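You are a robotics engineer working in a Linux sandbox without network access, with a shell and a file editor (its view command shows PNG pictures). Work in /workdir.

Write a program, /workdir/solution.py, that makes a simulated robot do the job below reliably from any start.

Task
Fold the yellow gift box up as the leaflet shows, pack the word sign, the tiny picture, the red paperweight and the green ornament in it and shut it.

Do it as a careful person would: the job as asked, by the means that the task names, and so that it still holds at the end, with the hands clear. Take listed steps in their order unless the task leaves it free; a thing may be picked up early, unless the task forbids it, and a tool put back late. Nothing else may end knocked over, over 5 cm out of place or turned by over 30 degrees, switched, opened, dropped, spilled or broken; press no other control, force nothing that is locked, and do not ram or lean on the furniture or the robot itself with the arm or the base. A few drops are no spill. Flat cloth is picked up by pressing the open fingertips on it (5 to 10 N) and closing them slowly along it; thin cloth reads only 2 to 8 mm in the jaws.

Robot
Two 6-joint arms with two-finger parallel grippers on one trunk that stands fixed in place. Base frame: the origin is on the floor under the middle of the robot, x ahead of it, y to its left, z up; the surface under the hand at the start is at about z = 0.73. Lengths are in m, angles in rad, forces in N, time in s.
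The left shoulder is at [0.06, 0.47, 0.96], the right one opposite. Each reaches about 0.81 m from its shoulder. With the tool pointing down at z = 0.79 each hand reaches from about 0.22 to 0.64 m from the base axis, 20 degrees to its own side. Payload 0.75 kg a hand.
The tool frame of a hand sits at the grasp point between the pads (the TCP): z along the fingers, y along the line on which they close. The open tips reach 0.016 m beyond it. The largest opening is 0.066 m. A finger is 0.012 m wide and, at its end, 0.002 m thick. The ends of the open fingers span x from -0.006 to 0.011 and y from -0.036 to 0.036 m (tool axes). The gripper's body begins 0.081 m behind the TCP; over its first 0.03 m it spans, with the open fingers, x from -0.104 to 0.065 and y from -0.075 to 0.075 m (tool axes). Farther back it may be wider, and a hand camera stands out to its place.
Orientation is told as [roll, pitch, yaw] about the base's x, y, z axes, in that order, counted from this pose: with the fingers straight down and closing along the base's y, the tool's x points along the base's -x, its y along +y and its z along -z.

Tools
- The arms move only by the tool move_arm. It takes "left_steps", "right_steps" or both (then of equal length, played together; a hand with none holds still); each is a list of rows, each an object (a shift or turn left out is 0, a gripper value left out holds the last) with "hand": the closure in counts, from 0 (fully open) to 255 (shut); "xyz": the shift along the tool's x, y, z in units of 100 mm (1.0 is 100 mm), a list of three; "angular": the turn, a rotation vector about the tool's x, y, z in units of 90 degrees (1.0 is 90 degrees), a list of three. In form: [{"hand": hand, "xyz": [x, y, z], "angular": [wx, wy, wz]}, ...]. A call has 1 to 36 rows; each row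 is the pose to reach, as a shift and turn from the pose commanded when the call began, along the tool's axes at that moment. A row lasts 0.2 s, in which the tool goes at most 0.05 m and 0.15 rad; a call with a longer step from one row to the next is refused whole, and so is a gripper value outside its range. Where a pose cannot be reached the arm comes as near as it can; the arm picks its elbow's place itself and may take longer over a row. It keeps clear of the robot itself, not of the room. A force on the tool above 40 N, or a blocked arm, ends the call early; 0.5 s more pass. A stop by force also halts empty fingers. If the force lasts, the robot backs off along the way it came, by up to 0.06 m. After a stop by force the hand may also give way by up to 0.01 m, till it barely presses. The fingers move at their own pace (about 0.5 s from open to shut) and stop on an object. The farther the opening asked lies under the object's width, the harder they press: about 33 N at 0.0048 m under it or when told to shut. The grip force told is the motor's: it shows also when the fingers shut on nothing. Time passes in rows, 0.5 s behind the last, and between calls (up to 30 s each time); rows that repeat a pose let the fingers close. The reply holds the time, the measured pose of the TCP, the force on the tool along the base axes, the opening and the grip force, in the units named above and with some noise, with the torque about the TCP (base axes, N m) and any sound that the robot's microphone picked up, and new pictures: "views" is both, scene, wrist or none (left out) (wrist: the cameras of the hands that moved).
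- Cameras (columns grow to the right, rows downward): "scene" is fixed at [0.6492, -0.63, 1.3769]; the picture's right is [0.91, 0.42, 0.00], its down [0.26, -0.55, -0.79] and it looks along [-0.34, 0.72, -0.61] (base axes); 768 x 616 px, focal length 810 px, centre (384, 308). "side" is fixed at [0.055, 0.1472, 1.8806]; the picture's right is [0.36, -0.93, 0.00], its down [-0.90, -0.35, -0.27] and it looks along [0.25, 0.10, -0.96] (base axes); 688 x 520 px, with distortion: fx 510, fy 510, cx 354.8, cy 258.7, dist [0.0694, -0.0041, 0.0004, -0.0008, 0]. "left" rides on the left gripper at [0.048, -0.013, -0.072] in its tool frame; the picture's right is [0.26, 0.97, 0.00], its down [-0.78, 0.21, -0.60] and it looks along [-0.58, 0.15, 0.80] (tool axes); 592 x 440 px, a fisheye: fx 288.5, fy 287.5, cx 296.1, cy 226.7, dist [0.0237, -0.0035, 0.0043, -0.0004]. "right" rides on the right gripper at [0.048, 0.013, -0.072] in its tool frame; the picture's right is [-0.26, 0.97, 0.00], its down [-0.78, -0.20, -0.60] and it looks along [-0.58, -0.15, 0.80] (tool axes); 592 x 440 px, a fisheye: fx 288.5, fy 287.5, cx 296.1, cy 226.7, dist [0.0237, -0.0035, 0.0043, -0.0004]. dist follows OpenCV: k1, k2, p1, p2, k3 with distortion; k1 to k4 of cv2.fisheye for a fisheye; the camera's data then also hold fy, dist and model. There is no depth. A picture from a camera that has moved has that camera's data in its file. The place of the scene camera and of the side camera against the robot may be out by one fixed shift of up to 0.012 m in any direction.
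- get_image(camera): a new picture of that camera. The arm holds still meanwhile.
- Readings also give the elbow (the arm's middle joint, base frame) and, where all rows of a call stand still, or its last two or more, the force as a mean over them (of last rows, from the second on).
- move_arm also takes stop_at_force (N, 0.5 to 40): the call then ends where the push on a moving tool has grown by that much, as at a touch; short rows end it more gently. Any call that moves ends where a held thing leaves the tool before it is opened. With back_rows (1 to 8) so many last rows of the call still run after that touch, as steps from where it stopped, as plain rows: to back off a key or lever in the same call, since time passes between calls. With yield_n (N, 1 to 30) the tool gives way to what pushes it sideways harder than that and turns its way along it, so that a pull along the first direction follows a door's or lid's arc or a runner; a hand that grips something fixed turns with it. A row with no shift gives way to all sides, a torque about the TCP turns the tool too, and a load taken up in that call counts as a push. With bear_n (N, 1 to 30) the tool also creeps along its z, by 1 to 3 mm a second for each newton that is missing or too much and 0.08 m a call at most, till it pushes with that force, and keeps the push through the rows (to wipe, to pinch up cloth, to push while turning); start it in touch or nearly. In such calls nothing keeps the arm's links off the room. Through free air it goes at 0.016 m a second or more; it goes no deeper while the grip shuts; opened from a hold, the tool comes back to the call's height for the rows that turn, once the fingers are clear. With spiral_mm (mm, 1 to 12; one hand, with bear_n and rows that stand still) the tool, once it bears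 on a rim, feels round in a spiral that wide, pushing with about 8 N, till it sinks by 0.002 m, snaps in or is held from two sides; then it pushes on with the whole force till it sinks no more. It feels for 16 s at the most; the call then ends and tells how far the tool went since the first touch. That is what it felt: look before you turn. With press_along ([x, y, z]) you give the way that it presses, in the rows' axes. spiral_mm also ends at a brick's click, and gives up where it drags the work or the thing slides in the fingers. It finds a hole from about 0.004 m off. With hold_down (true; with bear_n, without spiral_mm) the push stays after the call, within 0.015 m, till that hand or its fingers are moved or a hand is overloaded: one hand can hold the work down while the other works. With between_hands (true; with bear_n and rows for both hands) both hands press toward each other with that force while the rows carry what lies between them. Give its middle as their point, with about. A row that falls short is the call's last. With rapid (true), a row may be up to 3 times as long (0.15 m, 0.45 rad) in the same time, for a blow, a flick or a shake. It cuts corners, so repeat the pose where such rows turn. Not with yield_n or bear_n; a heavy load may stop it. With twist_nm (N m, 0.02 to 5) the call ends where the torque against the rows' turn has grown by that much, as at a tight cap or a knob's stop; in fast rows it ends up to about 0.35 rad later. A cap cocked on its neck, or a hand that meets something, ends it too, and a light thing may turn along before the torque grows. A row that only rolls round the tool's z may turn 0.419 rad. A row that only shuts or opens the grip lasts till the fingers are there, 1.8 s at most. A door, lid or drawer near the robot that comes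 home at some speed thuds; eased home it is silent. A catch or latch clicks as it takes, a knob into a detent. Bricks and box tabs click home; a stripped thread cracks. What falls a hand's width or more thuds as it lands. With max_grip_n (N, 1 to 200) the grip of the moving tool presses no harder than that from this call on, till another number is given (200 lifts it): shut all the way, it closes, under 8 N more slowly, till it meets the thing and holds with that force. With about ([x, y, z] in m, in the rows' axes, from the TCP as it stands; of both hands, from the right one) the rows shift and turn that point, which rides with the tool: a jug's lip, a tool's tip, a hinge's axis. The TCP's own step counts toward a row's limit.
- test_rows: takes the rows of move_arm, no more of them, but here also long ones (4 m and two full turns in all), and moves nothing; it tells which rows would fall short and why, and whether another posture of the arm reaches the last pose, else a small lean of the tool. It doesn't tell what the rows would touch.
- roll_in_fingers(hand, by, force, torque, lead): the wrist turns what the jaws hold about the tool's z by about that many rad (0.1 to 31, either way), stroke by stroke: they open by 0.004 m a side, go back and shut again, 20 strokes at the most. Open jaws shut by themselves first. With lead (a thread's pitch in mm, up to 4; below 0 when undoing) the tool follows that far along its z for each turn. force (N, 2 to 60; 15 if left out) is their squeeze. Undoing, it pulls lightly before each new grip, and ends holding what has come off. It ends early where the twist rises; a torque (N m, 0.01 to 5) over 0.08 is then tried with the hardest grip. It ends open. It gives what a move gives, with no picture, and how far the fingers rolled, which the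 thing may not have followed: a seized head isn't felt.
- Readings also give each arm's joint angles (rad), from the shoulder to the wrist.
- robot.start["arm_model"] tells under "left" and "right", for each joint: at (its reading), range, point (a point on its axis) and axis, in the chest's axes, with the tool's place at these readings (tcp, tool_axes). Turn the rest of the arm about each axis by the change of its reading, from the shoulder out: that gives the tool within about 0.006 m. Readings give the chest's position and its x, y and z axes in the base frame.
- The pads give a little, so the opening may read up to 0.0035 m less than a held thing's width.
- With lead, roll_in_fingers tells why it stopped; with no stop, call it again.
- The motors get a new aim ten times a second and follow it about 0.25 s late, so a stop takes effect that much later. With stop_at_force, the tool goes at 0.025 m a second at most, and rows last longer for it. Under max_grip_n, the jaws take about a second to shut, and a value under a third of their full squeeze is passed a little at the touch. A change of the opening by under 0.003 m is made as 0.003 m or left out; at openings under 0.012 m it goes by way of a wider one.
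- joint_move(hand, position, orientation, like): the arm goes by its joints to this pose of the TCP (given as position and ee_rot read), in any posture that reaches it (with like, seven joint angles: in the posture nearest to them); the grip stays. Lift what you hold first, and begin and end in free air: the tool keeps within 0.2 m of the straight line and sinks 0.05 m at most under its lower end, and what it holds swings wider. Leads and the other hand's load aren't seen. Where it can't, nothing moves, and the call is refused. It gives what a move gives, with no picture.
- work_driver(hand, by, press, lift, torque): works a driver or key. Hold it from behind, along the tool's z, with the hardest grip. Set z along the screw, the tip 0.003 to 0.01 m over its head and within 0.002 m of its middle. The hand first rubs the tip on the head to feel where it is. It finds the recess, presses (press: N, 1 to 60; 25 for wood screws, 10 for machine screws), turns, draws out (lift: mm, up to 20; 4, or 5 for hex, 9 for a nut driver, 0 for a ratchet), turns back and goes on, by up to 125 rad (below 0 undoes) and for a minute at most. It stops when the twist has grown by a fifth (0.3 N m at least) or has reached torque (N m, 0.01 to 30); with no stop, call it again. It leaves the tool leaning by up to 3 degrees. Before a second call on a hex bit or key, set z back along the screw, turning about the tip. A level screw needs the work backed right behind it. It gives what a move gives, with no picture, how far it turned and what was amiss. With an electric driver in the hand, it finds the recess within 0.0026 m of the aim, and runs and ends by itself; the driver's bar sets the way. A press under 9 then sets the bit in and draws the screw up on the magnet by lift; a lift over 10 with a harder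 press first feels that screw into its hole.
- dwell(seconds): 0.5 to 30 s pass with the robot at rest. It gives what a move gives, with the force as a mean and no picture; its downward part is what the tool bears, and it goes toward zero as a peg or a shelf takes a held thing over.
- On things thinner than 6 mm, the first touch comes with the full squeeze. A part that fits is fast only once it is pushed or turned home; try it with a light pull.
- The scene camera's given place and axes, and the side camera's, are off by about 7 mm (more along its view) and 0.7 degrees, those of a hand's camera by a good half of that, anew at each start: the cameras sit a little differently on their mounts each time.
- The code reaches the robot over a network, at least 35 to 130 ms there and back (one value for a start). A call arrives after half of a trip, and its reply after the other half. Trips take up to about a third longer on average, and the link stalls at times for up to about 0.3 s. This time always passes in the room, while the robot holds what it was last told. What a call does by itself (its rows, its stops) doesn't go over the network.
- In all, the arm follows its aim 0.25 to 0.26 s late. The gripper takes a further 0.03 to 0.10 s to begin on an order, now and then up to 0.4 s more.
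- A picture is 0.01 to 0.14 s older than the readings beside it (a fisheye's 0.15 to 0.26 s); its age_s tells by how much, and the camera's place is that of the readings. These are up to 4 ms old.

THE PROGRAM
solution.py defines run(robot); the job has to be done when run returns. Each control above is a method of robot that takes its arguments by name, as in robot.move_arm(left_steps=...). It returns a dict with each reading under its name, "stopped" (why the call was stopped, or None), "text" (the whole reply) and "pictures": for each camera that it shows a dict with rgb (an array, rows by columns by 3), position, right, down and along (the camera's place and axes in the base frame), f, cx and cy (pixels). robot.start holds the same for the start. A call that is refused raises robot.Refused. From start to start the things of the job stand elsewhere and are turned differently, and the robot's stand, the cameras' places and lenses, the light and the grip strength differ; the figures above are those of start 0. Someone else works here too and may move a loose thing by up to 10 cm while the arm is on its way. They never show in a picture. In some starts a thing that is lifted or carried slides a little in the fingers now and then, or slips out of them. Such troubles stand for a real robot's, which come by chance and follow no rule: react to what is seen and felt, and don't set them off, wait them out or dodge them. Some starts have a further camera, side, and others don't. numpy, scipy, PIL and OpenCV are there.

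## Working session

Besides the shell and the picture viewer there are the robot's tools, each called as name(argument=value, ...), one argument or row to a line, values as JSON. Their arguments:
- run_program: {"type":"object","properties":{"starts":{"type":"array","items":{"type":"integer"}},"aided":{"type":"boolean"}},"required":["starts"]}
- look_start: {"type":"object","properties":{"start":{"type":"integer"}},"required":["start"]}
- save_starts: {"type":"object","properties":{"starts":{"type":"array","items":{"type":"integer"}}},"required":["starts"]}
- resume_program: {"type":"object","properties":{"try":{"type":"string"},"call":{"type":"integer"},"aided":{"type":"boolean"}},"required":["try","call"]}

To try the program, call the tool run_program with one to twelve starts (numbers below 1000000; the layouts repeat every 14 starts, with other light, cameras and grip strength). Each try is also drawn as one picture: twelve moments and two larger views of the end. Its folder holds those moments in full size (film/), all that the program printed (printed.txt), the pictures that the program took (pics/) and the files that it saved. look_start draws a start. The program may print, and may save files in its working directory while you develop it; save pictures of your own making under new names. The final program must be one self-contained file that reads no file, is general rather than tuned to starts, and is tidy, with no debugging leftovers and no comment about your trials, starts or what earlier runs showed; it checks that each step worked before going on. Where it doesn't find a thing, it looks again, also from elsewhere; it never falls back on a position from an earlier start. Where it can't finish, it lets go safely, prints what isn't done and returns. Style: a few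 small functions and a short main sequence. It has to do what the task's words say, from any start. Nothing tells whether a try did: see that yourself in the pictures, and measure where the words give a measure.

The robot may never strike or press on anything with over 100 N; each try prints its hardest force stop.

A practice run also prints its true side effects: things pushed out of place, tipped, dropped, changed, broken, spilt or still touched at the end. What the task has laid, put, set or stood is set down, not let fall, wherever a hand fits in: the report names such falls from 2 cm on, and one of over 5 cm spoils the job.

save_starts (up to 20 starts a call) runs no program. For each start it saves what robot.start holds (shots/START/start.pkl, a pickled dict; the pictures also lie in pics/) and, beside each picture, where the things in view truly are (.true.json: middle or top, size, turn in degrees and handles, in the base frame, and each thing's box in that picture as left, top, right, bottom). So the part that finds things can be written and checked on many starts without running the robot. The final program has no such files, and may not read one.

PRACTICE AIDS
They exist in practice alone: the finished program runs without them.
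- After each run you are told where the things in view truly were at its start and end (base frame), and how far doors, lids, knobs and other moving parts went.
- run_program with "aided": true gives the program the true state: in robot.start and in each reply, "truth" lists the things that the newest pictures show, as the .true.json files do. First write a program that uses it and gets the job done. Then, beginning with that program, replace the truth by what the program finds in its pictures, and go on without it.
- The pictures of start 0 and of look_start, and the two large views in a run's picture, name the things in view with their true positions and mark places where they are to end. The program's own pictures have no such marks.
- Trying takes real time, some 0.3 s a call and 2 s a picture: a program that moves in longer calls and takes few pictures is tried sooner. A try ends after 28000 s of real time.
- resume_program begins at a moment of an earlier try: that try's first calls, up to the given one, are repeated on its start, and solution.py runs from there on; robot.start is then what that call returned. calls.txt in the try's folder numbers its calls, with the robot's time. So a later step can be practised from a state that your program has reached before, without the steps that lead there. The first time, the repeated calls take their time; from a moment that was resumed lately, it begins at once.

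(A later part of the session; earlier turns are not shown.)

```bash
cd /workdir && cat src/p5.py src/p6.py
```

```text
# ---------------------------------------------------------------- seeing the gifts

Gift = namedtuple('Gift', 'length width height symmetry slot parts')
TONES = dict(red=(0.77, -0.09, -0.98), green=(-0.44, -0.37, -0.39), blue=(-0.18, 0.26, -0.59), white=(0.05, -0.08, -0.15),
             brown=(0.21, -0.15, -0.97), black=(-0.1, -0.13, -0.88), tan=(0.22, -0.33, -0.44), shade=(0.22, -0.31, -0.81))
BOARD = 9.0


def lump(colour, x, y, foot, top, low, high, corners=4):
    """A part of a gift: its colour and its corners, from its half sizes at the foot and at the top."""
    angles = np.arange(0.5, corners) * 360 / corners
    ring = np.c_[cos(angles), sin(angles)] / cos(180 / corners)
    return colour, np.vstack([np.insert(ring * size + (x, y), 2, z, 1) for size, z in ((foot, low), (top, high))])


GIFTS = {
    'word sign': Gift(84, 26, 22, 180, (-21, -31), [lump('brown', 0, 0, (42, 13), (42, 13), 0, 12)]
                      + [lump('white', x, 0, 9, 6.5, 12, 22) for x in (-28.5, -9.5, 9.5, 28.5)]),
    'tiny picture': Gift(52, 52, 19, 180, (-22, 24), [lump('tan', 0, 0, 26, 26, 0, 19), lump('shade', 0, 0, 21, 21, 18, 19)]
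                         + [lump('white' if x == y else 'blue', x, y, 8, 6.5, 10, 16) for x, y in product((-9.5, 9.5), repeat=2)]),
    'red paperweight': Gift(36, 36, 24, 90, (45, -26), [lump('red', 0, 0, 18, 13.5, 0, 24)]),
    'green ornament': Gift(46, 46, 22, 15, (36, 28), [lump('green', 0, 0, 23, 23, 0, 12, 24), lump('black', 0, 0, 9, 6.5, 12, 22)])}


class Place(Frame):
    """Where a gift stands, how high (mm) its foot is, and how well a picture bore that out, from 0 to 1."""

    def __init__(self, x, y, yaw=0, floor=BOARD, score=0):
        super().__init__(x, y, yaw)
        self.floor, self.score = floor, score

    def solid(self, gift):
        """Points on the edges and faces of the gift."""
        return self.point(np.vstack([np.linspace(a, b, 12) for _, corners in gift.parts for a, b in product(corners[::1 + len(corners) // 24], repeat=2)])
                          + Z * self.floor)


def stencil(gift, yaw, eye, cell, half):
    """The gift as it is seen from the eye (mm from its foot): 1 around it, and from 2 on its colours."""
    colours, labels = list(dict(gift.parts)), np.zeros((2 * half + 1,) * 2, np.uint8)
    for colour, corners in gift.parts:
        corners = corners @ turn(Z, yaw).T
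        corners = eye + (corners - eye) * (15 - eye[2]) / (corners[:, 2:] - eye[2])
        labels[painted(labels.shape, [convex(corners[:, :2] / cell + half)]) > 0] = 2 + colours.index(colour)
    return labels + ((cv2.distanceTransform(np.uint8(labels == 0), cv2.DIST_L2, 3) * cell <= 6) & (labels == 0))


def match(view, gift, near, reach, cell, yaws):
    """The place within reach (mm) of another where the gift best explains the view, and the tone around it."""
    frame, half, weights = Frame(near.x, near.y, 0), int(64 / cell), (1, 1, 0.25)
    steps = np.arange(-half - int(reach / cell), half + int(reach / cell) + 1) * cell
    grid = frame.point(np.stack(np.broadcast_arrays(steps, steps[:, None], near.floor + 15), -1))
    uv = view.project(grid)
    shown = sample(view.clear, uv) > 0.5
    tones = sample(view.tones, uv) * shown[..., None]
    image, best = np.float32(np.dstack([tones, tones ** 2 @ weights, shown])), (Place(near.x, near.y), np.zeros(3))
    expected = np.array([TONES[colour] for colour in dict(gift.parts)])[:, None, None]
    for yaw in yaws:
        labels = stencil(gift, yaw, frame.local(view.camera()[:3, 3]) - Z * near.floor, cell, half)
        sums = np.array([cv2.filter2D(image, -1, np.float32(labels == k))[half:-half, half:-half] for k in range(1, len(expected) + 2)])
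        counts, whole = sums[..., 4] + 1, sums.sum(0)
        means, size = sums[..., :3] / counts[..., None], counts.sum(0)
        plain = whole[..., :3] ** 2 @ weights / size
        explained = ((means ** 2 @ weights * counts).sum(0) - plain) / (whole[..., 3] - plain + 0.02 * size)
        off = (((means[1:] - expected) / (0.45, 0.45, 1.2)) ** 2).sum(-1).mean(0)
        score = explained * np.exp(-off / 2) * np.minimum(1, size / np.count_nonzero(labels) / 0.8)
        at = np.unravel_index(score.argmax(), score.shape)
        if score[at] > best[0].score:
            best = Place(*grid[half:, half:][at][:2], yaw, near.floor, score[at]), means[0][at]
    return best


def spot_gift(view, gift, near, reach):
    """Finds a gift within reach (mm) of a place. The tone around it tells whether it stands on card, wood or the board."""
    place, (_, blue, light) = match(view, gift, near, reach, 2, range(0, gift.symmetry, 15))
    place.floor = CARD if blue < -0.42 else 0 if light > -0.35 else BOARD
    for reach, cell, step in ((12, 1, 4), (4, 0.5, 1.5)):
        place = match(view, gift, place, reach, cell, place.yaw + step * np.arange(-2, 3))[0]
    return place


# ---------------------------------------------------------------- moving about and looking

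# Ways to look at a point: the camera's height, and the hand's tilt, swing and roll.
SURVEY = [(0.25, 5, 0, 0), (0.18, 0, 50, 15), (0.17, 10, -50, -15), (0.16, 0, 0, 25), (0.16, 15, 20, -25), (0.16, 0, -20, 0)]
LOOKS = [(0.22, 5, 0, 0), (0.18, 28, 20, 0), (0.3, 10, -25, 0), (0.3, 20, 25, 0), (0.34, 0, 0, 0)]
Hold = namedtuple('Hold', 'worth arm pose finger hull')


def vantage(arm, target, height, tilt, swing, roll):
    """The tool's pose from which the hand's camera sees the target well."""
    outward = unit((target - arm.shoulder) * (1, 1, 0))
    R = turn(outward, roll) @ lean(turn(Z, swing) @ outward, tilt)
    ray = R @ (-sin(18), 0, cos(18))
    T = pose(target + ray * height / ray[2] - R @ (0.048, 0, -0.072), R)
    wrist = backed(T, 200)[:3, 3] - arm.shoulder
    beyond = max(0, norm(wrist[:2]) - np.sqrt(0.575 ** 2 - wrist[2] ** 2))
    return moved(T, -unit(wrist * (1, 1, 0)) * beyond * 1000)


class Job(Rig):
    """The robot, with what it knows of the box, the table and the gifts, and the hold that it has on the box."""

    def __init__(self, robot):
        super().__init__(robot)
        self.box, self.table, self.around, self.gifts, self.hold = Box(0.35, 0.1, 0, {}), None, [], {}, None

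    def fly(self, arm, T, grip=None, rest=1):
        """Goes to a pose by the joints, in an arch where that keeps the hand clearer of everything."""
        if arm.astray:
            self.regain(arm)
        things = cloud(self.box.standing(), *self.around, *self.other(arm).hull())
        start, end = arm.q + arm.offset, arm.joints(T)
        shares = np.linspace(0, 1, int(max(np.abs(end - start).max() / 0.09, gap(arm.pose, T)[0] / 0.035)) + 2)[1:]
        routes = []
        for height in (0, 40, 80, 130):
            route = [moved(arm.chain(start + (end - start) * t)[0], Z * height * min(1, 4 * t, 4 - 4 * t)) for t in shares]
            hulls, room = arm.sweep(route, arm.opening)
            if hulls is not None:
                room = min(30, room + 20, distance(things, hulls), (hulls[..., 2].min() - TABLE) * 1000)
            routes.append((room - height / 50, route))
        room, route = max(routes, key=lambda option: option[0])
        if 0 <= room < 6:
            raise Trouble('the %s hand has no free way' % arm.name)
        self.go(arm, *route, step=45, grip=grip, rest=rest)

    def park(self, arm):
        T = pose([0.3, -0.3 * arm.side, 0.98], DOWN)
        if max(gap(arm.pose, T)) > 0.05:
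            self.fly(arm, T)

    def descend(self, arm, T, grip, slanting=False):
        """Comes to 5 mm short of a pose, from above or along the fingers."""
        short = [backed(T, mm) if slanting else moved(T, Z * mm) for mm in (75, 20, 5)]
        self.fly(arm, short[0], grip)
        self.go(arm, short[1])
        self.go(arm, short[2], step=5)

    def rise(self, arm, mm=70):
        T = arm.pose
        self.go(arm, T, step=6, rest=0)
        self.go(arm, moved(T, Z * mm), step=20)

    def press(self, hold, force, against=0):
        """Presses the base down with a fingertip, and holds against what the other hand will do."""
        self.hold = hold
        self.descend(hold.arm, hold.pose, 0)
        steps = (3, 0, 0), (1, 0, 0), (0, 0.2, 0), (0, 0.5, 0), (0, 0.8, 0), (0, 1, 0), (0, 1, 0.5), (0, 1, 1)
        self.bear(hold.arm, [moved(hold.pose, Z * h) for h, _, _ in steps], [against * u - Z * force * t for _, t, u in steps], hold.finger)

    def clamp(self, arm, T, opening=46):
        """Takes card by its faces."""
        self.descend(arm, T, opening, slanting=True)
        self.go(arm, T, step=3)
        self.go(arm, T, grip=0, rest=3, free=False)
        if not 0.7 < arm.opening < 14:
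            raise Trouble('the %s hand missed the card' % arm.name)

    def pinch(self, hold):
        self.hold = hold
        self.clamp(hold.arm, hold.pose)

    def weigh_down(self, force):
        self.bear(self.hold.arm, [self.hold.pose] * 3, [-Z * force * share / 3 for share in (1, 2, 3)])

    def work(self, arm, poses, forces, finger=TIP):
        """Moves a hand against the forces, while the other one weighs the box down and holds against them."""
        other = self.hold.arm
        orders = {arm: arm.orders(poses, forces, finger),
                  other: other.orders([self.hold.pose] * len(poses), [-force * (1, 1, 0) - Z * 14 for force in forces])}
        self.play({hand: Q + Q[-1:] for hand, Q in orders.items()})

    def withdraw(self, arm):
        """Opens the jaws off any card, draws the hand back along its fingers and parks it."""
        if arm.astray:
            self.regain(arm)
        T = arm.pose
        if T[2, 3] < TABLE + 0.2:
            self.go(arm, T, grip=max(arm.opening + 8, 30) if arm.opening > 0.7 else 0, rest=2, free=False, max_grip_n=200)
            self.go(arm, max(backed(T, 70), moved(T, Z * 70), key=lambda away: arm.sweep([away], 30)[1] > 0))
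        self.park(arm)

    def let_go(self):
        """Takes both hands off the box, the one that holds it last."""
        holder, self.hold = self.hold and self.hold.arm, None
        for arm in sorted(self.arms, key=lambda arm: arm is holder):
            self.withdraw(arm)

    def snap(self, arm):
        return View(self.call('get_image', camera=arm.name)['pictures'][arm.name], self.arms, arm)

    def look(self, arm, target, *way):
        self.fly(arm, vantage(arm, target, *way), OPEN, rest=2)
        return self.snap(arm)

    def overview(self):
        """Views from the fixed cameras."""
        cameras = [name for name in self.robot.start['pictures'] if name not in HANDS]
        return [View(self.call('get_image', camera=name)['pictures'][name], self.arms) for name in cameras]

    def survey(self):
        """Finds the flat blank and what stands around it, and learns the arms' errors from views of it."""
        for _ in range(3):
            self.let_go()
            self.box, views = search(self.box, self.overview(), range(-180, 180, 4)), []
            for arm in self.arms:
                arm.offset, arm.mount = np.zeros((2, 6))
                for way in SURVEY:
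                    views.append(self.look(arm, self.box.point(-Y * 30 * arm.side), *way))
                    if len(views) == 1:
                        self.box = search(self.box, views, self.box.yaw + np.arange(-12, 13, 3))
                    radii = (40, 30, 20, 12, 6, 3, 2) if way is SURVEY[0] else (20, 10, 5, 2)
                    self.box, share = calibrate(self.box, views, self.arms[:self.arms.index(arm) + 1], radii)
                self.park(arm)
            if share > 0.85:
                self.table = Table(views)
                self.around = self.table.tall + self.table.low
                return
        raise Trouble('the flat box is not to be seen')

    def observe(self, expected={}):
        """Looks where the box is now and how far these creases are folded, from more sides if that is in doubt."""
        spot = np.mean([PANELS[name].outline.mean(0) for name in expected or ['base']], 0) / 2
        free = [arm for arm in self.arms if not self.hold or arm is not self.hold.arm]
        views, spans = [], {name: (angle, self.box.angles[name]) for name, angle in expected.items()}
        for arm, way in zip(free * 5, LOOKS):
            try:
                views.append(self.look(arm, self.box.point((*spot, 20)), *way))
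            except Trouble:
                continue
            if len(free) > 1:
                self.park(arm)
            if len(views) < 2:
                continue
            guesses = [self.box.bent(expected), self.box][:1 + bool(expected)]
            if len(views) > 2:
                guesses += [search(guess, views, guess.yaw + np.arange(-60, 61, 4)) for guess in guesses]
            box = max((recognise(guess, views, spans) for guess in guesses), key=lambda box: agreement(box, views))
            if certainty(box, views) > 0.62:
                self.box = box
                return
        raise Trouble('the box is not to be made out')


# ---------------------------------------------------------------- planning

Plan = namedtuple('Plan', 'worth arm choice hold')
# Points about which the flat blank can be turned, and points of its edge that can be pushed, with the way into it.
PIVOTS = [(x, y) for x in (-105, -50, 0, 50, 105) for y in (-90, -45, 0, 45, 90, 150, 210)] + [(-60, -135), (0, -135), (60, -135)]
PUSHES = [(x * s, y, way * (s, 1, 1)) for s in (1, -1) for x, y, way in ((112.5, 190, -X), (82, -138, -X), (50, 273, -Y), (48, -157.4, Y))]


def presses(job, box, arm, spots):
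    """The ways for an arm to press the base down at one of the spots."""
    things, outward = cloud(box.standing(), *job.around), -box.local(arm.shoulder) * (1, 1, 0)
    for (rank, spot), tilt, swing, spin in product(enumerate(spots), (10, 25, 40), (0, -35, 35, -70, 70), (0, -45, 45, 90)):
        R = lean(turn(Z, swing) @ outward, tilt) @ turn(Z, spin)
        T = box.tool((*spot, CARD), R, toe(R))
        hulls, room = arm.sweep([T, moved(T, Z * 75)], 0)
        if room > 3:
            cost = rank + tilt / 15 + abs(swing) / 70 + abs(spin) / 90
            yield Hold(min(room, 25, 2 * distance(things, hulls)) - cost, arm, T, toe(R), hulls[0])


def astride(box, name, spot, into, flip, cant=0):
    """The tool's pose with the fingertips on both faces of a panel at a spot, entered along a direction in the panel."""
    M = folded(box.angles)[name]
    return box.tool(apply(M, (*spot, CARD / 2)), M[:3, :3] @ aim(into, np.cross(into, Z) * flip) @ turn(Y, cant), TIP)


def pinches(job, box, arm, spots, moves=(np.eye(4),)):
    """The ways for an arm to pinch a wall at one of the spots, (wall, x, y), and to make these moves with it."""
    things = cloud(box.standing(('left side', 'right side', 'front', 'top', 'inner', 'left front ear', 'right front ear')), *job.around)
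    for (rank, (name, *spot)), more, flip, cant in product(enumerate(spots), (0, 8), (1, -1), (0, -20, 20, -35, 35, -50, 50)):
        if name == 'front' and more:
            continue
        T = astride(box.bent({name: 90 if name == 'front' else 88 + more}), name, spot, -PANELS[name].way, flip, cant)
        T = moved(T, box.way(Y * 3.5 * (name == 'front')))
        hulls, room = arm.sweep([backed(T, 60)] + [move @ T for move in moves], 30)
        if room > 3:
            yield Hold(min(room, 25, 2 * distance(things, hulls)) - rank - abs(cant) / 15 - more / 3, arm, T, TIP, hulls[1])


def plan(job, options, holds, spared=()):
    """Picks an arm, one of the options (cost, choice, poses, opening) for it and a hold for the other arm, with most room."""
    things, best = cloud(*job.around, *spared), Plan(0, None, None, None)
    for arm in job.arms:
        ways = []
        for cost, choice, poses, opening in options:
            hulls, room = arm.sweep(poses, opening)
            if room - cost > best.worth:
                ways.append((min(room, 25, 2 * distance(things, hulls)) - cost, choice, hulls))
        other = job.other(arm)
        grips = sorted(holds(other) if ways else [], key=lambda hold: -hold.worth)
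        for worth, choice, hulls in sorted(ways, key=lambda way: -way[0])[:12]:
            swept = cloud(*hulls)
            for hold in grips:
                bonus = (worth + hold.worth) / 10
                if min(worth, hold.worth) + bonus <= best.worth:
                    break
                room = min(worth, hold.worth, distance(swept, hold.hull) - 12)
                if room > 0 and room + bonus > best.worth:
                    best = Plan(room + bonus, arm, choice, hold)
    return best


def route_to(job, goal):
    """Places for the box on its way to a goal, clear of the things on the table."""
    box, routes = job.box, []
    start, change = np.array([box.x, box.y, box.yaw]), np.array([goal.x - box.x, goal.y - box.y, goal.yaw - box.yaw])
    for x, y in product((0, -0.03, 0.03), (0, 0.03, -0.03, 0.06)):
        route = [box.at(*start + change * t + np.array([x, y, 0]) * sin(180 * t)) for t in np.linspace(0, 1, 7)]
        routes.append((min(15, *map(job.table.room_for, route[1:])) - 50 * np.hypot(x, y), route))
    return max(routes, key=lambda option: option[0])[1]


def carry(job, goal):
    """Slides the box towards a goal by a wall, as far as one grip reaches."""
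    box, route = job.box, route_to(job, goal)
    spots = [(name, 104 * side_of(name), y) for y in (0, 20, -20) for name in SIDES if box.angles[name] > 60]
    if box.angles['front'] > 75:
        spots = [('front', x, -92) for x in (0, 30, -30)]
    for last in range(len(route), 1, -1):
        moves = [place.T @ inv(box.T) for place in route[:last]]
        holds = [hold for arm in job.arms for hold in pinches(job, box, arm, spots, moves)]
        if holds:
            break
    else:
        raise Trouble('the box cannot be moved')
    hold = max(holds, key=lambda hold: hold.worth)
    job.pinch(hold)
    job.go(hold.arm, *[moved(move @ hold.pose, Z * 2) for move in moves], moves[-1] @ hold.pose, step=10, free=False)
    job.box = route[last - 1]


def swivelled(box, pivot, degrees):
    place = Frame(box.x, box.y, box.yaw + degrees)
    return box.at(*(box.point((*pivot, 0)) - place.way((*pivot, 0)) / 1000)[:2], place.yaw)


def plan_swivel(job, goal):
    """The way to turn the flat blank about one fingertip, pushing an edge with another, that ends nearest a goal."""
    box = job.box
    routes = [(pivot, [swivelled(box, pivot, a) for a in np.linspace(0, angle, 13)])
              for pivot, angle in product(PIVOTS, np.r_[-50:-5:6, 8:51:6])]
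    routes.sort(key=lambda option: norm(np.divide(gap(option[1][-1].T, goal.T), (0.1, 1))))
    for pivot, route in routes:
        if min(map(job.table.room_for, route[::3])) < min(8, job.table.room_for(box) - 3):
            continue
        options = []
        for (x, y, inward), tilt, flip in product(PUSHES, (7, 18), (1, -1)):
            R, lever = lean(inward, tilt, np.cross(inward, Z) * flip), np.cross((x - pivot[0], y - pivot[1], 0), inward)[2]
            tips = [(box, (x, y, 0) - inward * 8)] + [(place, (x, y, 0)) for place in route]
            poses = [place.tool(tip, R, fingertip(R, -inward, 56)) for place, tip in tips]
            if lever * np.sign(route[-1].yaw - box.yaw) > 120:
                options.append((tilt / 4, (route, poses, inward), poses[::4] + poses[-1:], 56))
        found = plan(job, options, lambda arm: presses(job, box, arm, [pivot]))
        if found.worth > 8:
            return found
    raise Trouble('the flat box cannot be turned')


def swivel(job, goal):
    _, arm, (route, poses, inward), hold = plan_swivel(job, goal)
    job.press(hold, 10)
    job.descend(arm, poses[0], 56)
    job.go(arm, moved(poses[0], Z * 1.5), poses[0], step=2, free=False)
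    job.bear(arm, poses[1:], [place.way(inward * 1.5 - Z / 2) for place in route])
    job.go(arm, moved(arm.pose, route[-1].way(Z * 3 - inward * 8)), step=4, free=False)
    job.rise(arm)
    job.box = route[-1]


def settle(job, planner, station, enough=np.inf):
    """Gives a step's plan. Unless the hands have enough room as it is, the box is first brought to a station, or near it."""
    shifts = product((0, -15, 15, -30, 30), (0, 15, -15, 30, -30), (0, 7, -7, 14, -14))
    goals = [(norm((x, y, 2.5 * yaw)), job.box.at(*np.add(station, (x / 1000, y / 1000, yaw)))) for x, y, yaw in shifts]
    goals.sort(key=lambda option: option[0] + 3 * max(0, 15 - job.table.room_for(option[1])))
    goal = next((goal for _, goal in goals[:60] if planner(goal).worth > 8), None)
    for moves in range(5 if goal else 0):
        found, near = planner(job.box), norm(np.divide(gap(job.box.T, goal.T), (0.012, 0.06))) < 1 + moves / 2
        if found.worth > (0 if near else enough):
            return found
        (carry if max(job.box.angles[name] for name in SIDES) > 60 else swivel)(job, goal)
        job.let_go()
        job.observe()
    raise Trouble('there is no place where both hands reach the box')
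```

```bash
cd /workdir && cat src/p7.py src/p9.py
```

```text
# ---------------------------------------------------------------- folding the walls

# Places of the box (x, y, yaw) at which both arms can do a step.
STATIONS = {'sides': (0.345, 0.11, -60), 'ears': (0.36, 0.14, -28), 'left front ear': (0.42, 0.165, -24),
            'front': (0.365, 0.085, -26), 'lid': (0.328, 0.13, -18), 'pack': (0.315, 0.08, -42)}
# A fingertip's way (y, z) from under the front wall till that stands.
STAND = [(-171, 3), (-143, 3), (-140, 9), (-136, 15), (-129, 22), (-119, 27), (-107, 29), (-95, 29), (-85, 28), (-78, 27), (-73, 27), (-73, 27)]
# The leading fingertip's way while it rolls the inner wall over and down: y, z, opening, tilt, push, press.
ROLL = [(-140, 42, 60, 12, 0, 0), (-122, 52, 60, 12, 0, 0), (-106, 62, 60, 12, 1, 0), (-92, 69, 60, 12, 2, 0), (-78, 72, 60, 12, 3, 0),
        (-65, 72, 60, 12, 3, 1), (-53, 68, 60, 12, 3, 2), (-44, 61, 60, 12, 3, 3), (-38, 52, 60, 12, 2, 4), (-36, 44, 60, 12, 1, 5),
        (-36, 37, 56, 12, 0, 6), (-38, 31, 48, 12, 0, 6), (-41, 25, 40, 10, 0, 6), (-41, 19, 36, 6, 0, 5), (-40, 13, 36, 2, 0, 4),
        (-40, 8, 36, 0, 0, 4)]


def opposite(name):
    return SIDES[1 - SIDES.index(name)]


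def prise_stroke(box, name, y, R, angles):
    """The poses that take the far edge of the blank up round a side's crease, and the way out to that edge in each."""
    far = Flap(opposite(name), y)
    far.crease = Flap(name, y).crease
    return [box.tool(far.under(a, 210.5), R, fingertip(R, -far.inward, 56)) for a in angles], [box.way(far.out(a)) for a in angles]


def plan_prise(job, box, name):
    plans, way = [], PANELS[name].way
    slants = list(product((30, 40, 15), (0, -25, 25))) if box.angles[opposite(name)] > 6 else [(7, 0)]
    for y in (0, -25, 25, -50, 50):
        options = []
        for (tilt, swing), flip in product(slants, (1, -1)):
            R = turn(Z, swing) @ lean(way, tilt, Y * flip)
            options.append((abs(swing) / 8 + abs(y) / 25, (y, R, 2 if tilt > 20 else 5.5), prise_stroke(box, name, y, R, (0, 13, 26, 40))[0], OPEN))
        plans.append(plan(job, options, lambda arm: presses(job, box, arm, [(102 * side_of(name), y)])))
        if plans[-1].worth > 20:
            break
    return max(plans, key=lambda found: found.worth)


def prise_side(job, name, tried):
    """Holds a side down and opens the rest of the blank like a book, so that the side stays a little up afterwards.

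    The far edge is taken up by a finger that closes on it gently: by friction, or from below if it is off the table.
    """
    _, arm, (y, R, push), hold = settle(job, lambda box: plan_prise(job, box, name), STATIONS['sides'], 17)
    angles = np.r_[0, 0, 0:3:0.3, 3:12, 12:24:1.5, 24:41:2]
    poses, ways = prise_stroke(job.box, name, y, R, angles)
    forces = [Z * min(a / 2 - 1.5, 0.8) - way * push for a, way in zip(angles, ways)]
    start = moved(poses[0], Z * 5 * abs(poses[0][2, 1]))
    job.press(hold, 20, against=ways[0] * push * 0.7)
    job.descend(arm, start, OPEN)
    job.bear(arm, [moved(start, Z * h) for h in (3, 1, 0, 0)], [-Z * f for f in (0, 0, 1, 2)])
    arm.grip = 40
    job.bear(arm, [start] * 6 + poses[:1] * 4, [-Z * 1.5] * 10, max_grip_n=4.5 + (0, 1, -0.7, 2, 0)[tried])
    job.bear(arm, poses, forces)
    job.wait(8)
    job.bear(arm, poses[:11:-2], forces[:11:-2])
    job.go(arm, moved(arm.pose, ways[0] * 4), step=4, grip=OPEN, rest=2, free=False, max_grip_n=200)
    job.go(arm, moved(arm.pose, ways[0] * 15), step=8, rest=0)
    job.rise(arm, 50)
    job.let_go()


def side_stroke(box, flap, R, first=0, last=155):
    """The poses and forces that push a side wall far over, and the fingertip that does it."""
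    angles, finger = np.r_[7, 7, np.linspace(12, last, 16)], fingertip(R, -flap.inward, 36)
    angles = angles[angles > first - 25]
    tips = [np.maximum(flap.under(a, flap.length) - flap.out(max(a, 72)) * min(10, 5 + a / 12), (-np.inf, -np.inf, 0.8)) for a in angles]
    forces = [flap.out(a + 90) * np.interp(a, (0, 80, 130, 152), (0, 4, 5, 10)) + flap.inward * np.interp(a, (30, 80), (4, 0)) for a in angles]
    return [box.tool(tip, R, finger) for tip in tips], [box.way(force) * (a > first) for a, force in zip(angles, forces)], finger


def plan_side(job, box, name):
    plans = []
    for end in (1, -1):
        options = []
        for y, tilt, swing, flip in product((10, 30), (12, 24, 36), (0, -25, 25), (1, -1)):
            flap = Flap(name, y * end)
            R = turn(Z, swing) @ lean(flap.inward, tilt, Y * flip)
            poses = side_stroke(box, flap, R)[0]
            options.append((y / 20 + tilt / 12 + abs(swing) / 8, (flap, R), poses[::4] + poses[-1:], 36))
        spots = [(x * side_of(name), y * end) for y in (0, -20) for x in (-10, -35)]
        plans.append(plan(job, options, lambda arm: presses(job, box, arm, spots)))
    return max(plans, key=lambda found: found.worth)


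def fold_side(job, name, tried):
    """Gets a finger under a side wall and holds it far over, so that it springs back to upright."""
    _, arm, (flap, R), hold = settle(job, lambda box: plan_side(job, box, name), STATIONS['sides'], 17)
    poses, forces, finger = side_stroke(job.box, flap, R, job.box.angles[name] - 10, 155 + 5 * tried)
    outward = job.box.way(-flap.inward)
    start = moved(poses[0], outward * 9)
    job.press(hold, 22, against=outward * 4)
    job.descend(arm, start, 36, slanting=True)
    job.go(arm, start, step=3, free=False)
    job.bear(arm, [blend(start, poses[0], 0.5), poses[0]] + poses, [0 * Z, forces[0] / 3] + forces, finger)
    job.wait(20)
    job.go(arm, *[moved(poses[-1], outward * mm + Z * h) for mm, h in ((30, 10), (40, 70))], step=10)
    job.let_go()


def ear_stroke(box, name, R, last=145):
    """The poses and forces that push an ear far round, low down."""
    side, first = PANELS[name].parent, box.angles[name]
    angles, gaps = np.r_[first, first, np.linspace(first, last, 16)], np.r_[24, 12, [3] * 16]
    places = [folded({side: min(90, box.angles[side] + 4), name: a})[name] for a in angles]
    poses = [box.tool(apply(M, (97 * side_of(name), 101 * PANELS[name].way[1], -off)), R, TIP) for M, off in zip(places, gaps)]
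    return poses, [box.way(M[:3, 2]) * max(a - max(first, 0), 0) / 80 for M, a in zip(places, angles)]


def plan_ear(job, box, name):
    s, end, options = side_of(name), PANELS[name].way[1], []
    for swing, tilt, spin in product((0, -20, 20, -35), (40, 30, 50), (0, 180)):
        R = lean(turn(Z, swing * s * end) @ Y * -end, tilt) @ turn(Z, spin)
        poses = ear_stroke(box, name, R)[0]
        options.append((abs(tilt - 40) / 5 + abs(swing) / 5, R, poses[::6] + poses[-1:], 0))
    spots = [(x * s, y * end) for x, y in ((0, -20), (-35, -20), (0, -45), (-35, -45), (0, 10))]
    return plan(job, options, lambda arm: presses(job, box, arm, spots))


def fold_ear(job, name, tried):
    _, arm, R, hold = settle(job, lambda box: plan_ear(job, box, name), STATIONS.get(name, STATIONS['ears']))
    job.press(hold, 18)
    poses, forces = ear_stroke(job.box, name, R, min(145 + 9 * tried, 165))
    job.descend(arm, poses[0], 0, slanting=True)
    job.go(arm, poses[0], step=3)
    job.bear(arm, poses, forces)
    job.wait(15)
    job.go(arm, *poses[-2:-9:-1], step=8, rest=0)
    job.rise(arm, 50)
    job.let_go()


def stand_stroke(box, R):
    return [box.tool((-30, y, z), R, toe(R)) for y, z in STAND]


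def roll_stroke(box, x, flip):
    axes = [lean(Y, tilt, X * flip) for _, _, _, tilt, _, _ in ROLL]
    return [box.tool((x, y, z), R, fingertip(R, Y, opening)) for (y, z, opening, *_), R in zip(ROLL, axes)]


def squeezing(box, x, flip, y, tilt):
    return box.tool((x, y, 8), lean(Y, tilt, X * flip), TIP)


def plan_front(job, box):
    options = []
    for x, flip, swing in product((-15, 0, 12), (1, -1), (20, 35, 0)):
        R = lean(turn(Z, swing) @ Y, 45)
        stand, roll = stand_stroke(box, R), roll_stroke(box, x, flip)
        poses = stand[::3] + [blend(stand[-1], roll[0], 0.5)] + roll[::3] + [squeezing(box, x, flip, -62, -4)]
        options.append((abs(swing - 20) / 10 + (x + 15) / 8, (x, R, flip), poses, 60))
    spots = [('left side', -110, y) for y in (20, 30, 10)]
    return plan(job, options, lambda arm: pinches(job, box, arm, spots, [np.eye(4), box.tipped(230, 6)]))


def stand_front(job, arm, R):
    """Tips the box to get a finger under the front wall, and holds that wall upright so that its crease sets."""
    box, hold, poses = job.box, job.hold, stand_stroke(job.box, R)
    job.go(hold.arm, box.tipped(230, 6) @ hold.pose, step=5, free=False)
    job.descend(arm, poses[0], 0, slanting=True)
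    job.go(arm, *poses[:2], step=5, free=False)
    job.go(hold.arm, hold.pose, step=5, free=False)
    job.weigh_down(14)
    job.work(arm, poses[2:], [box.way(Y * f) for f in np.linspace(0, 6.5, len(poses) - 2)], toe(R))
    job.wait(20)
    back = poses[-2:5:-1] + [moved(poses[-1], box.way(-Y * mm)) for mm in (55, 75)]
    job.work(arm, back, [box.way(Y * f) for f in (6, 4, 2, 1, 0, 0, 0)], toe(R))
    job.go(arm, moved(back[-1], Z * 60))


def latch_front(job, arm, x, flip):
    """Rolls the inner wall over and down, squeezes it against the front wall and rocks it till its tabs click."""
    box, poses, job.heard = job.box, roll_stroke(job.box, x, flip), ''
    job.descend(arm, poses[0], 60)
    for T, (_, _, arm.grip, _, push, press) in zip(poses, ROLL):
        job.work(arm, [T], [box.way(Y * push - Z * press)])
    arm.grip = 0
    job.work(arm, [squeezing(box, x, flip, y, 0) for y in (-59, -61, -62, -62)], [0 * Z] * 4)
    for tilt in (12, -2, 12, -2, 15, -4, 15, 0):
        if 'click' not in job.heard:
            job.work(arm, [squeezing(box, x, flip, -65, tilt)] * 3, [0 * Z] * 3)
    job.work(arm, [squeezing(box, x, flip, -66, 0)] * 3, [0 * Z] * 3)
    job.wait(5)
    job.go(arm, arm.pose, grip=36, rest=2, free=False)
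    job.rise(arm, 60)


def fold_front(job, name, tried):
    _, arm, (x, R, flip), hold = settle(job, lambda box: plan_front(job, box), STATIONS['front'])
    job.pinch(hold)
    if job.box.angles['front'] < 35:
        stand_front(job, arm, R)
    else:
        job.weigh_down(14)
    job.observe({'front': 53})
    if job.box.angles['front'] < 35:
        raise Trouble('the front wall did not come up')
    latch_front(job, arm, x, flip)
    job.let_go()


# ---------------------------------------------------------------- the job

def insist(job, step, name, least, expected, tries=5):
    """Repeats a step till the pictures show a crease folded that far. The step should leave the expected angles."""
    for tried in range(tries + 1):
        if job.box.angles[name] >= least * (1 - 0.025 * tried):
            return
        if tried < tries:
            try:
                step(job, name, tried)
            except Trouble as trouble:
                print('%s: %s; trying again' % (name, trouble))
                job.let_go()
            job.observe(expected)
    raise Trouble('the crease of the %s is not folded' % name)


def fold_sides(job):
    for name in SIDES:
        insist(job, prise_side, name, 9, {name: 15})
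    for name in sorted(SIDES, key=lambda name: -plan_side(job, job.box, name).worth):
        insist(job, fold_side, name, 87, {name: 93, name.replace('side', 'front ear'): -18, name.replace('side', 'back ear'): -18})


def fold_ears(job):
    for name in ('right front ear', 'right back ear', 'left back ear', 'left front ear'):
        insist(job, fold_ear, name, 86 if 'back' in name else 77, {name: 88, PANELS[name].parent: 86})


def fold_front_wall(job):
    insist(job, fold_front, 'front', 80, {'front': 89, 'top': 80, 'inner': 99})
    job.box = job.box.bent({'front': 89, 'top': 80, 'inner': 99})


def fold_lid(job):
    insist(job, raise_lid, 'back', 33, {'back': 47, 'lid': 11})
    for name, least in (('left wing', 65), ('right wing', 65), ('tuck', 58)):
        insist(job, turn_flap, name, least, {'back': job.box.angles['back'], 'lid': job.box.angles['lid'], name: least + 15})
    for name in ('left wing', 'right wing'):
        insist(job, mash_wing, name, 89, {'back': 12, 'lid': 0, name: 97})


def shut(job):
    insist(job, shut_lid, 'lid', 85, {'back': 87, 'lid': 92, 'tuck': 86}, tries=1)


def run(robot):
    job, steps = Job(robot), [Job.survey, fold_sides, fold_ears, fold_front_wall, fold_lid, pack, shut]
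    try:
        while steps:
            steps[0](job)
            steps.pop(0)
    except Trouble as trouble:
        print('Not done: %s (%s).' % (', '.join(step.__name__.replace('_', ' ') for step in steps), trouble))
        with suppress(Trouble):
            job.let_go()
```

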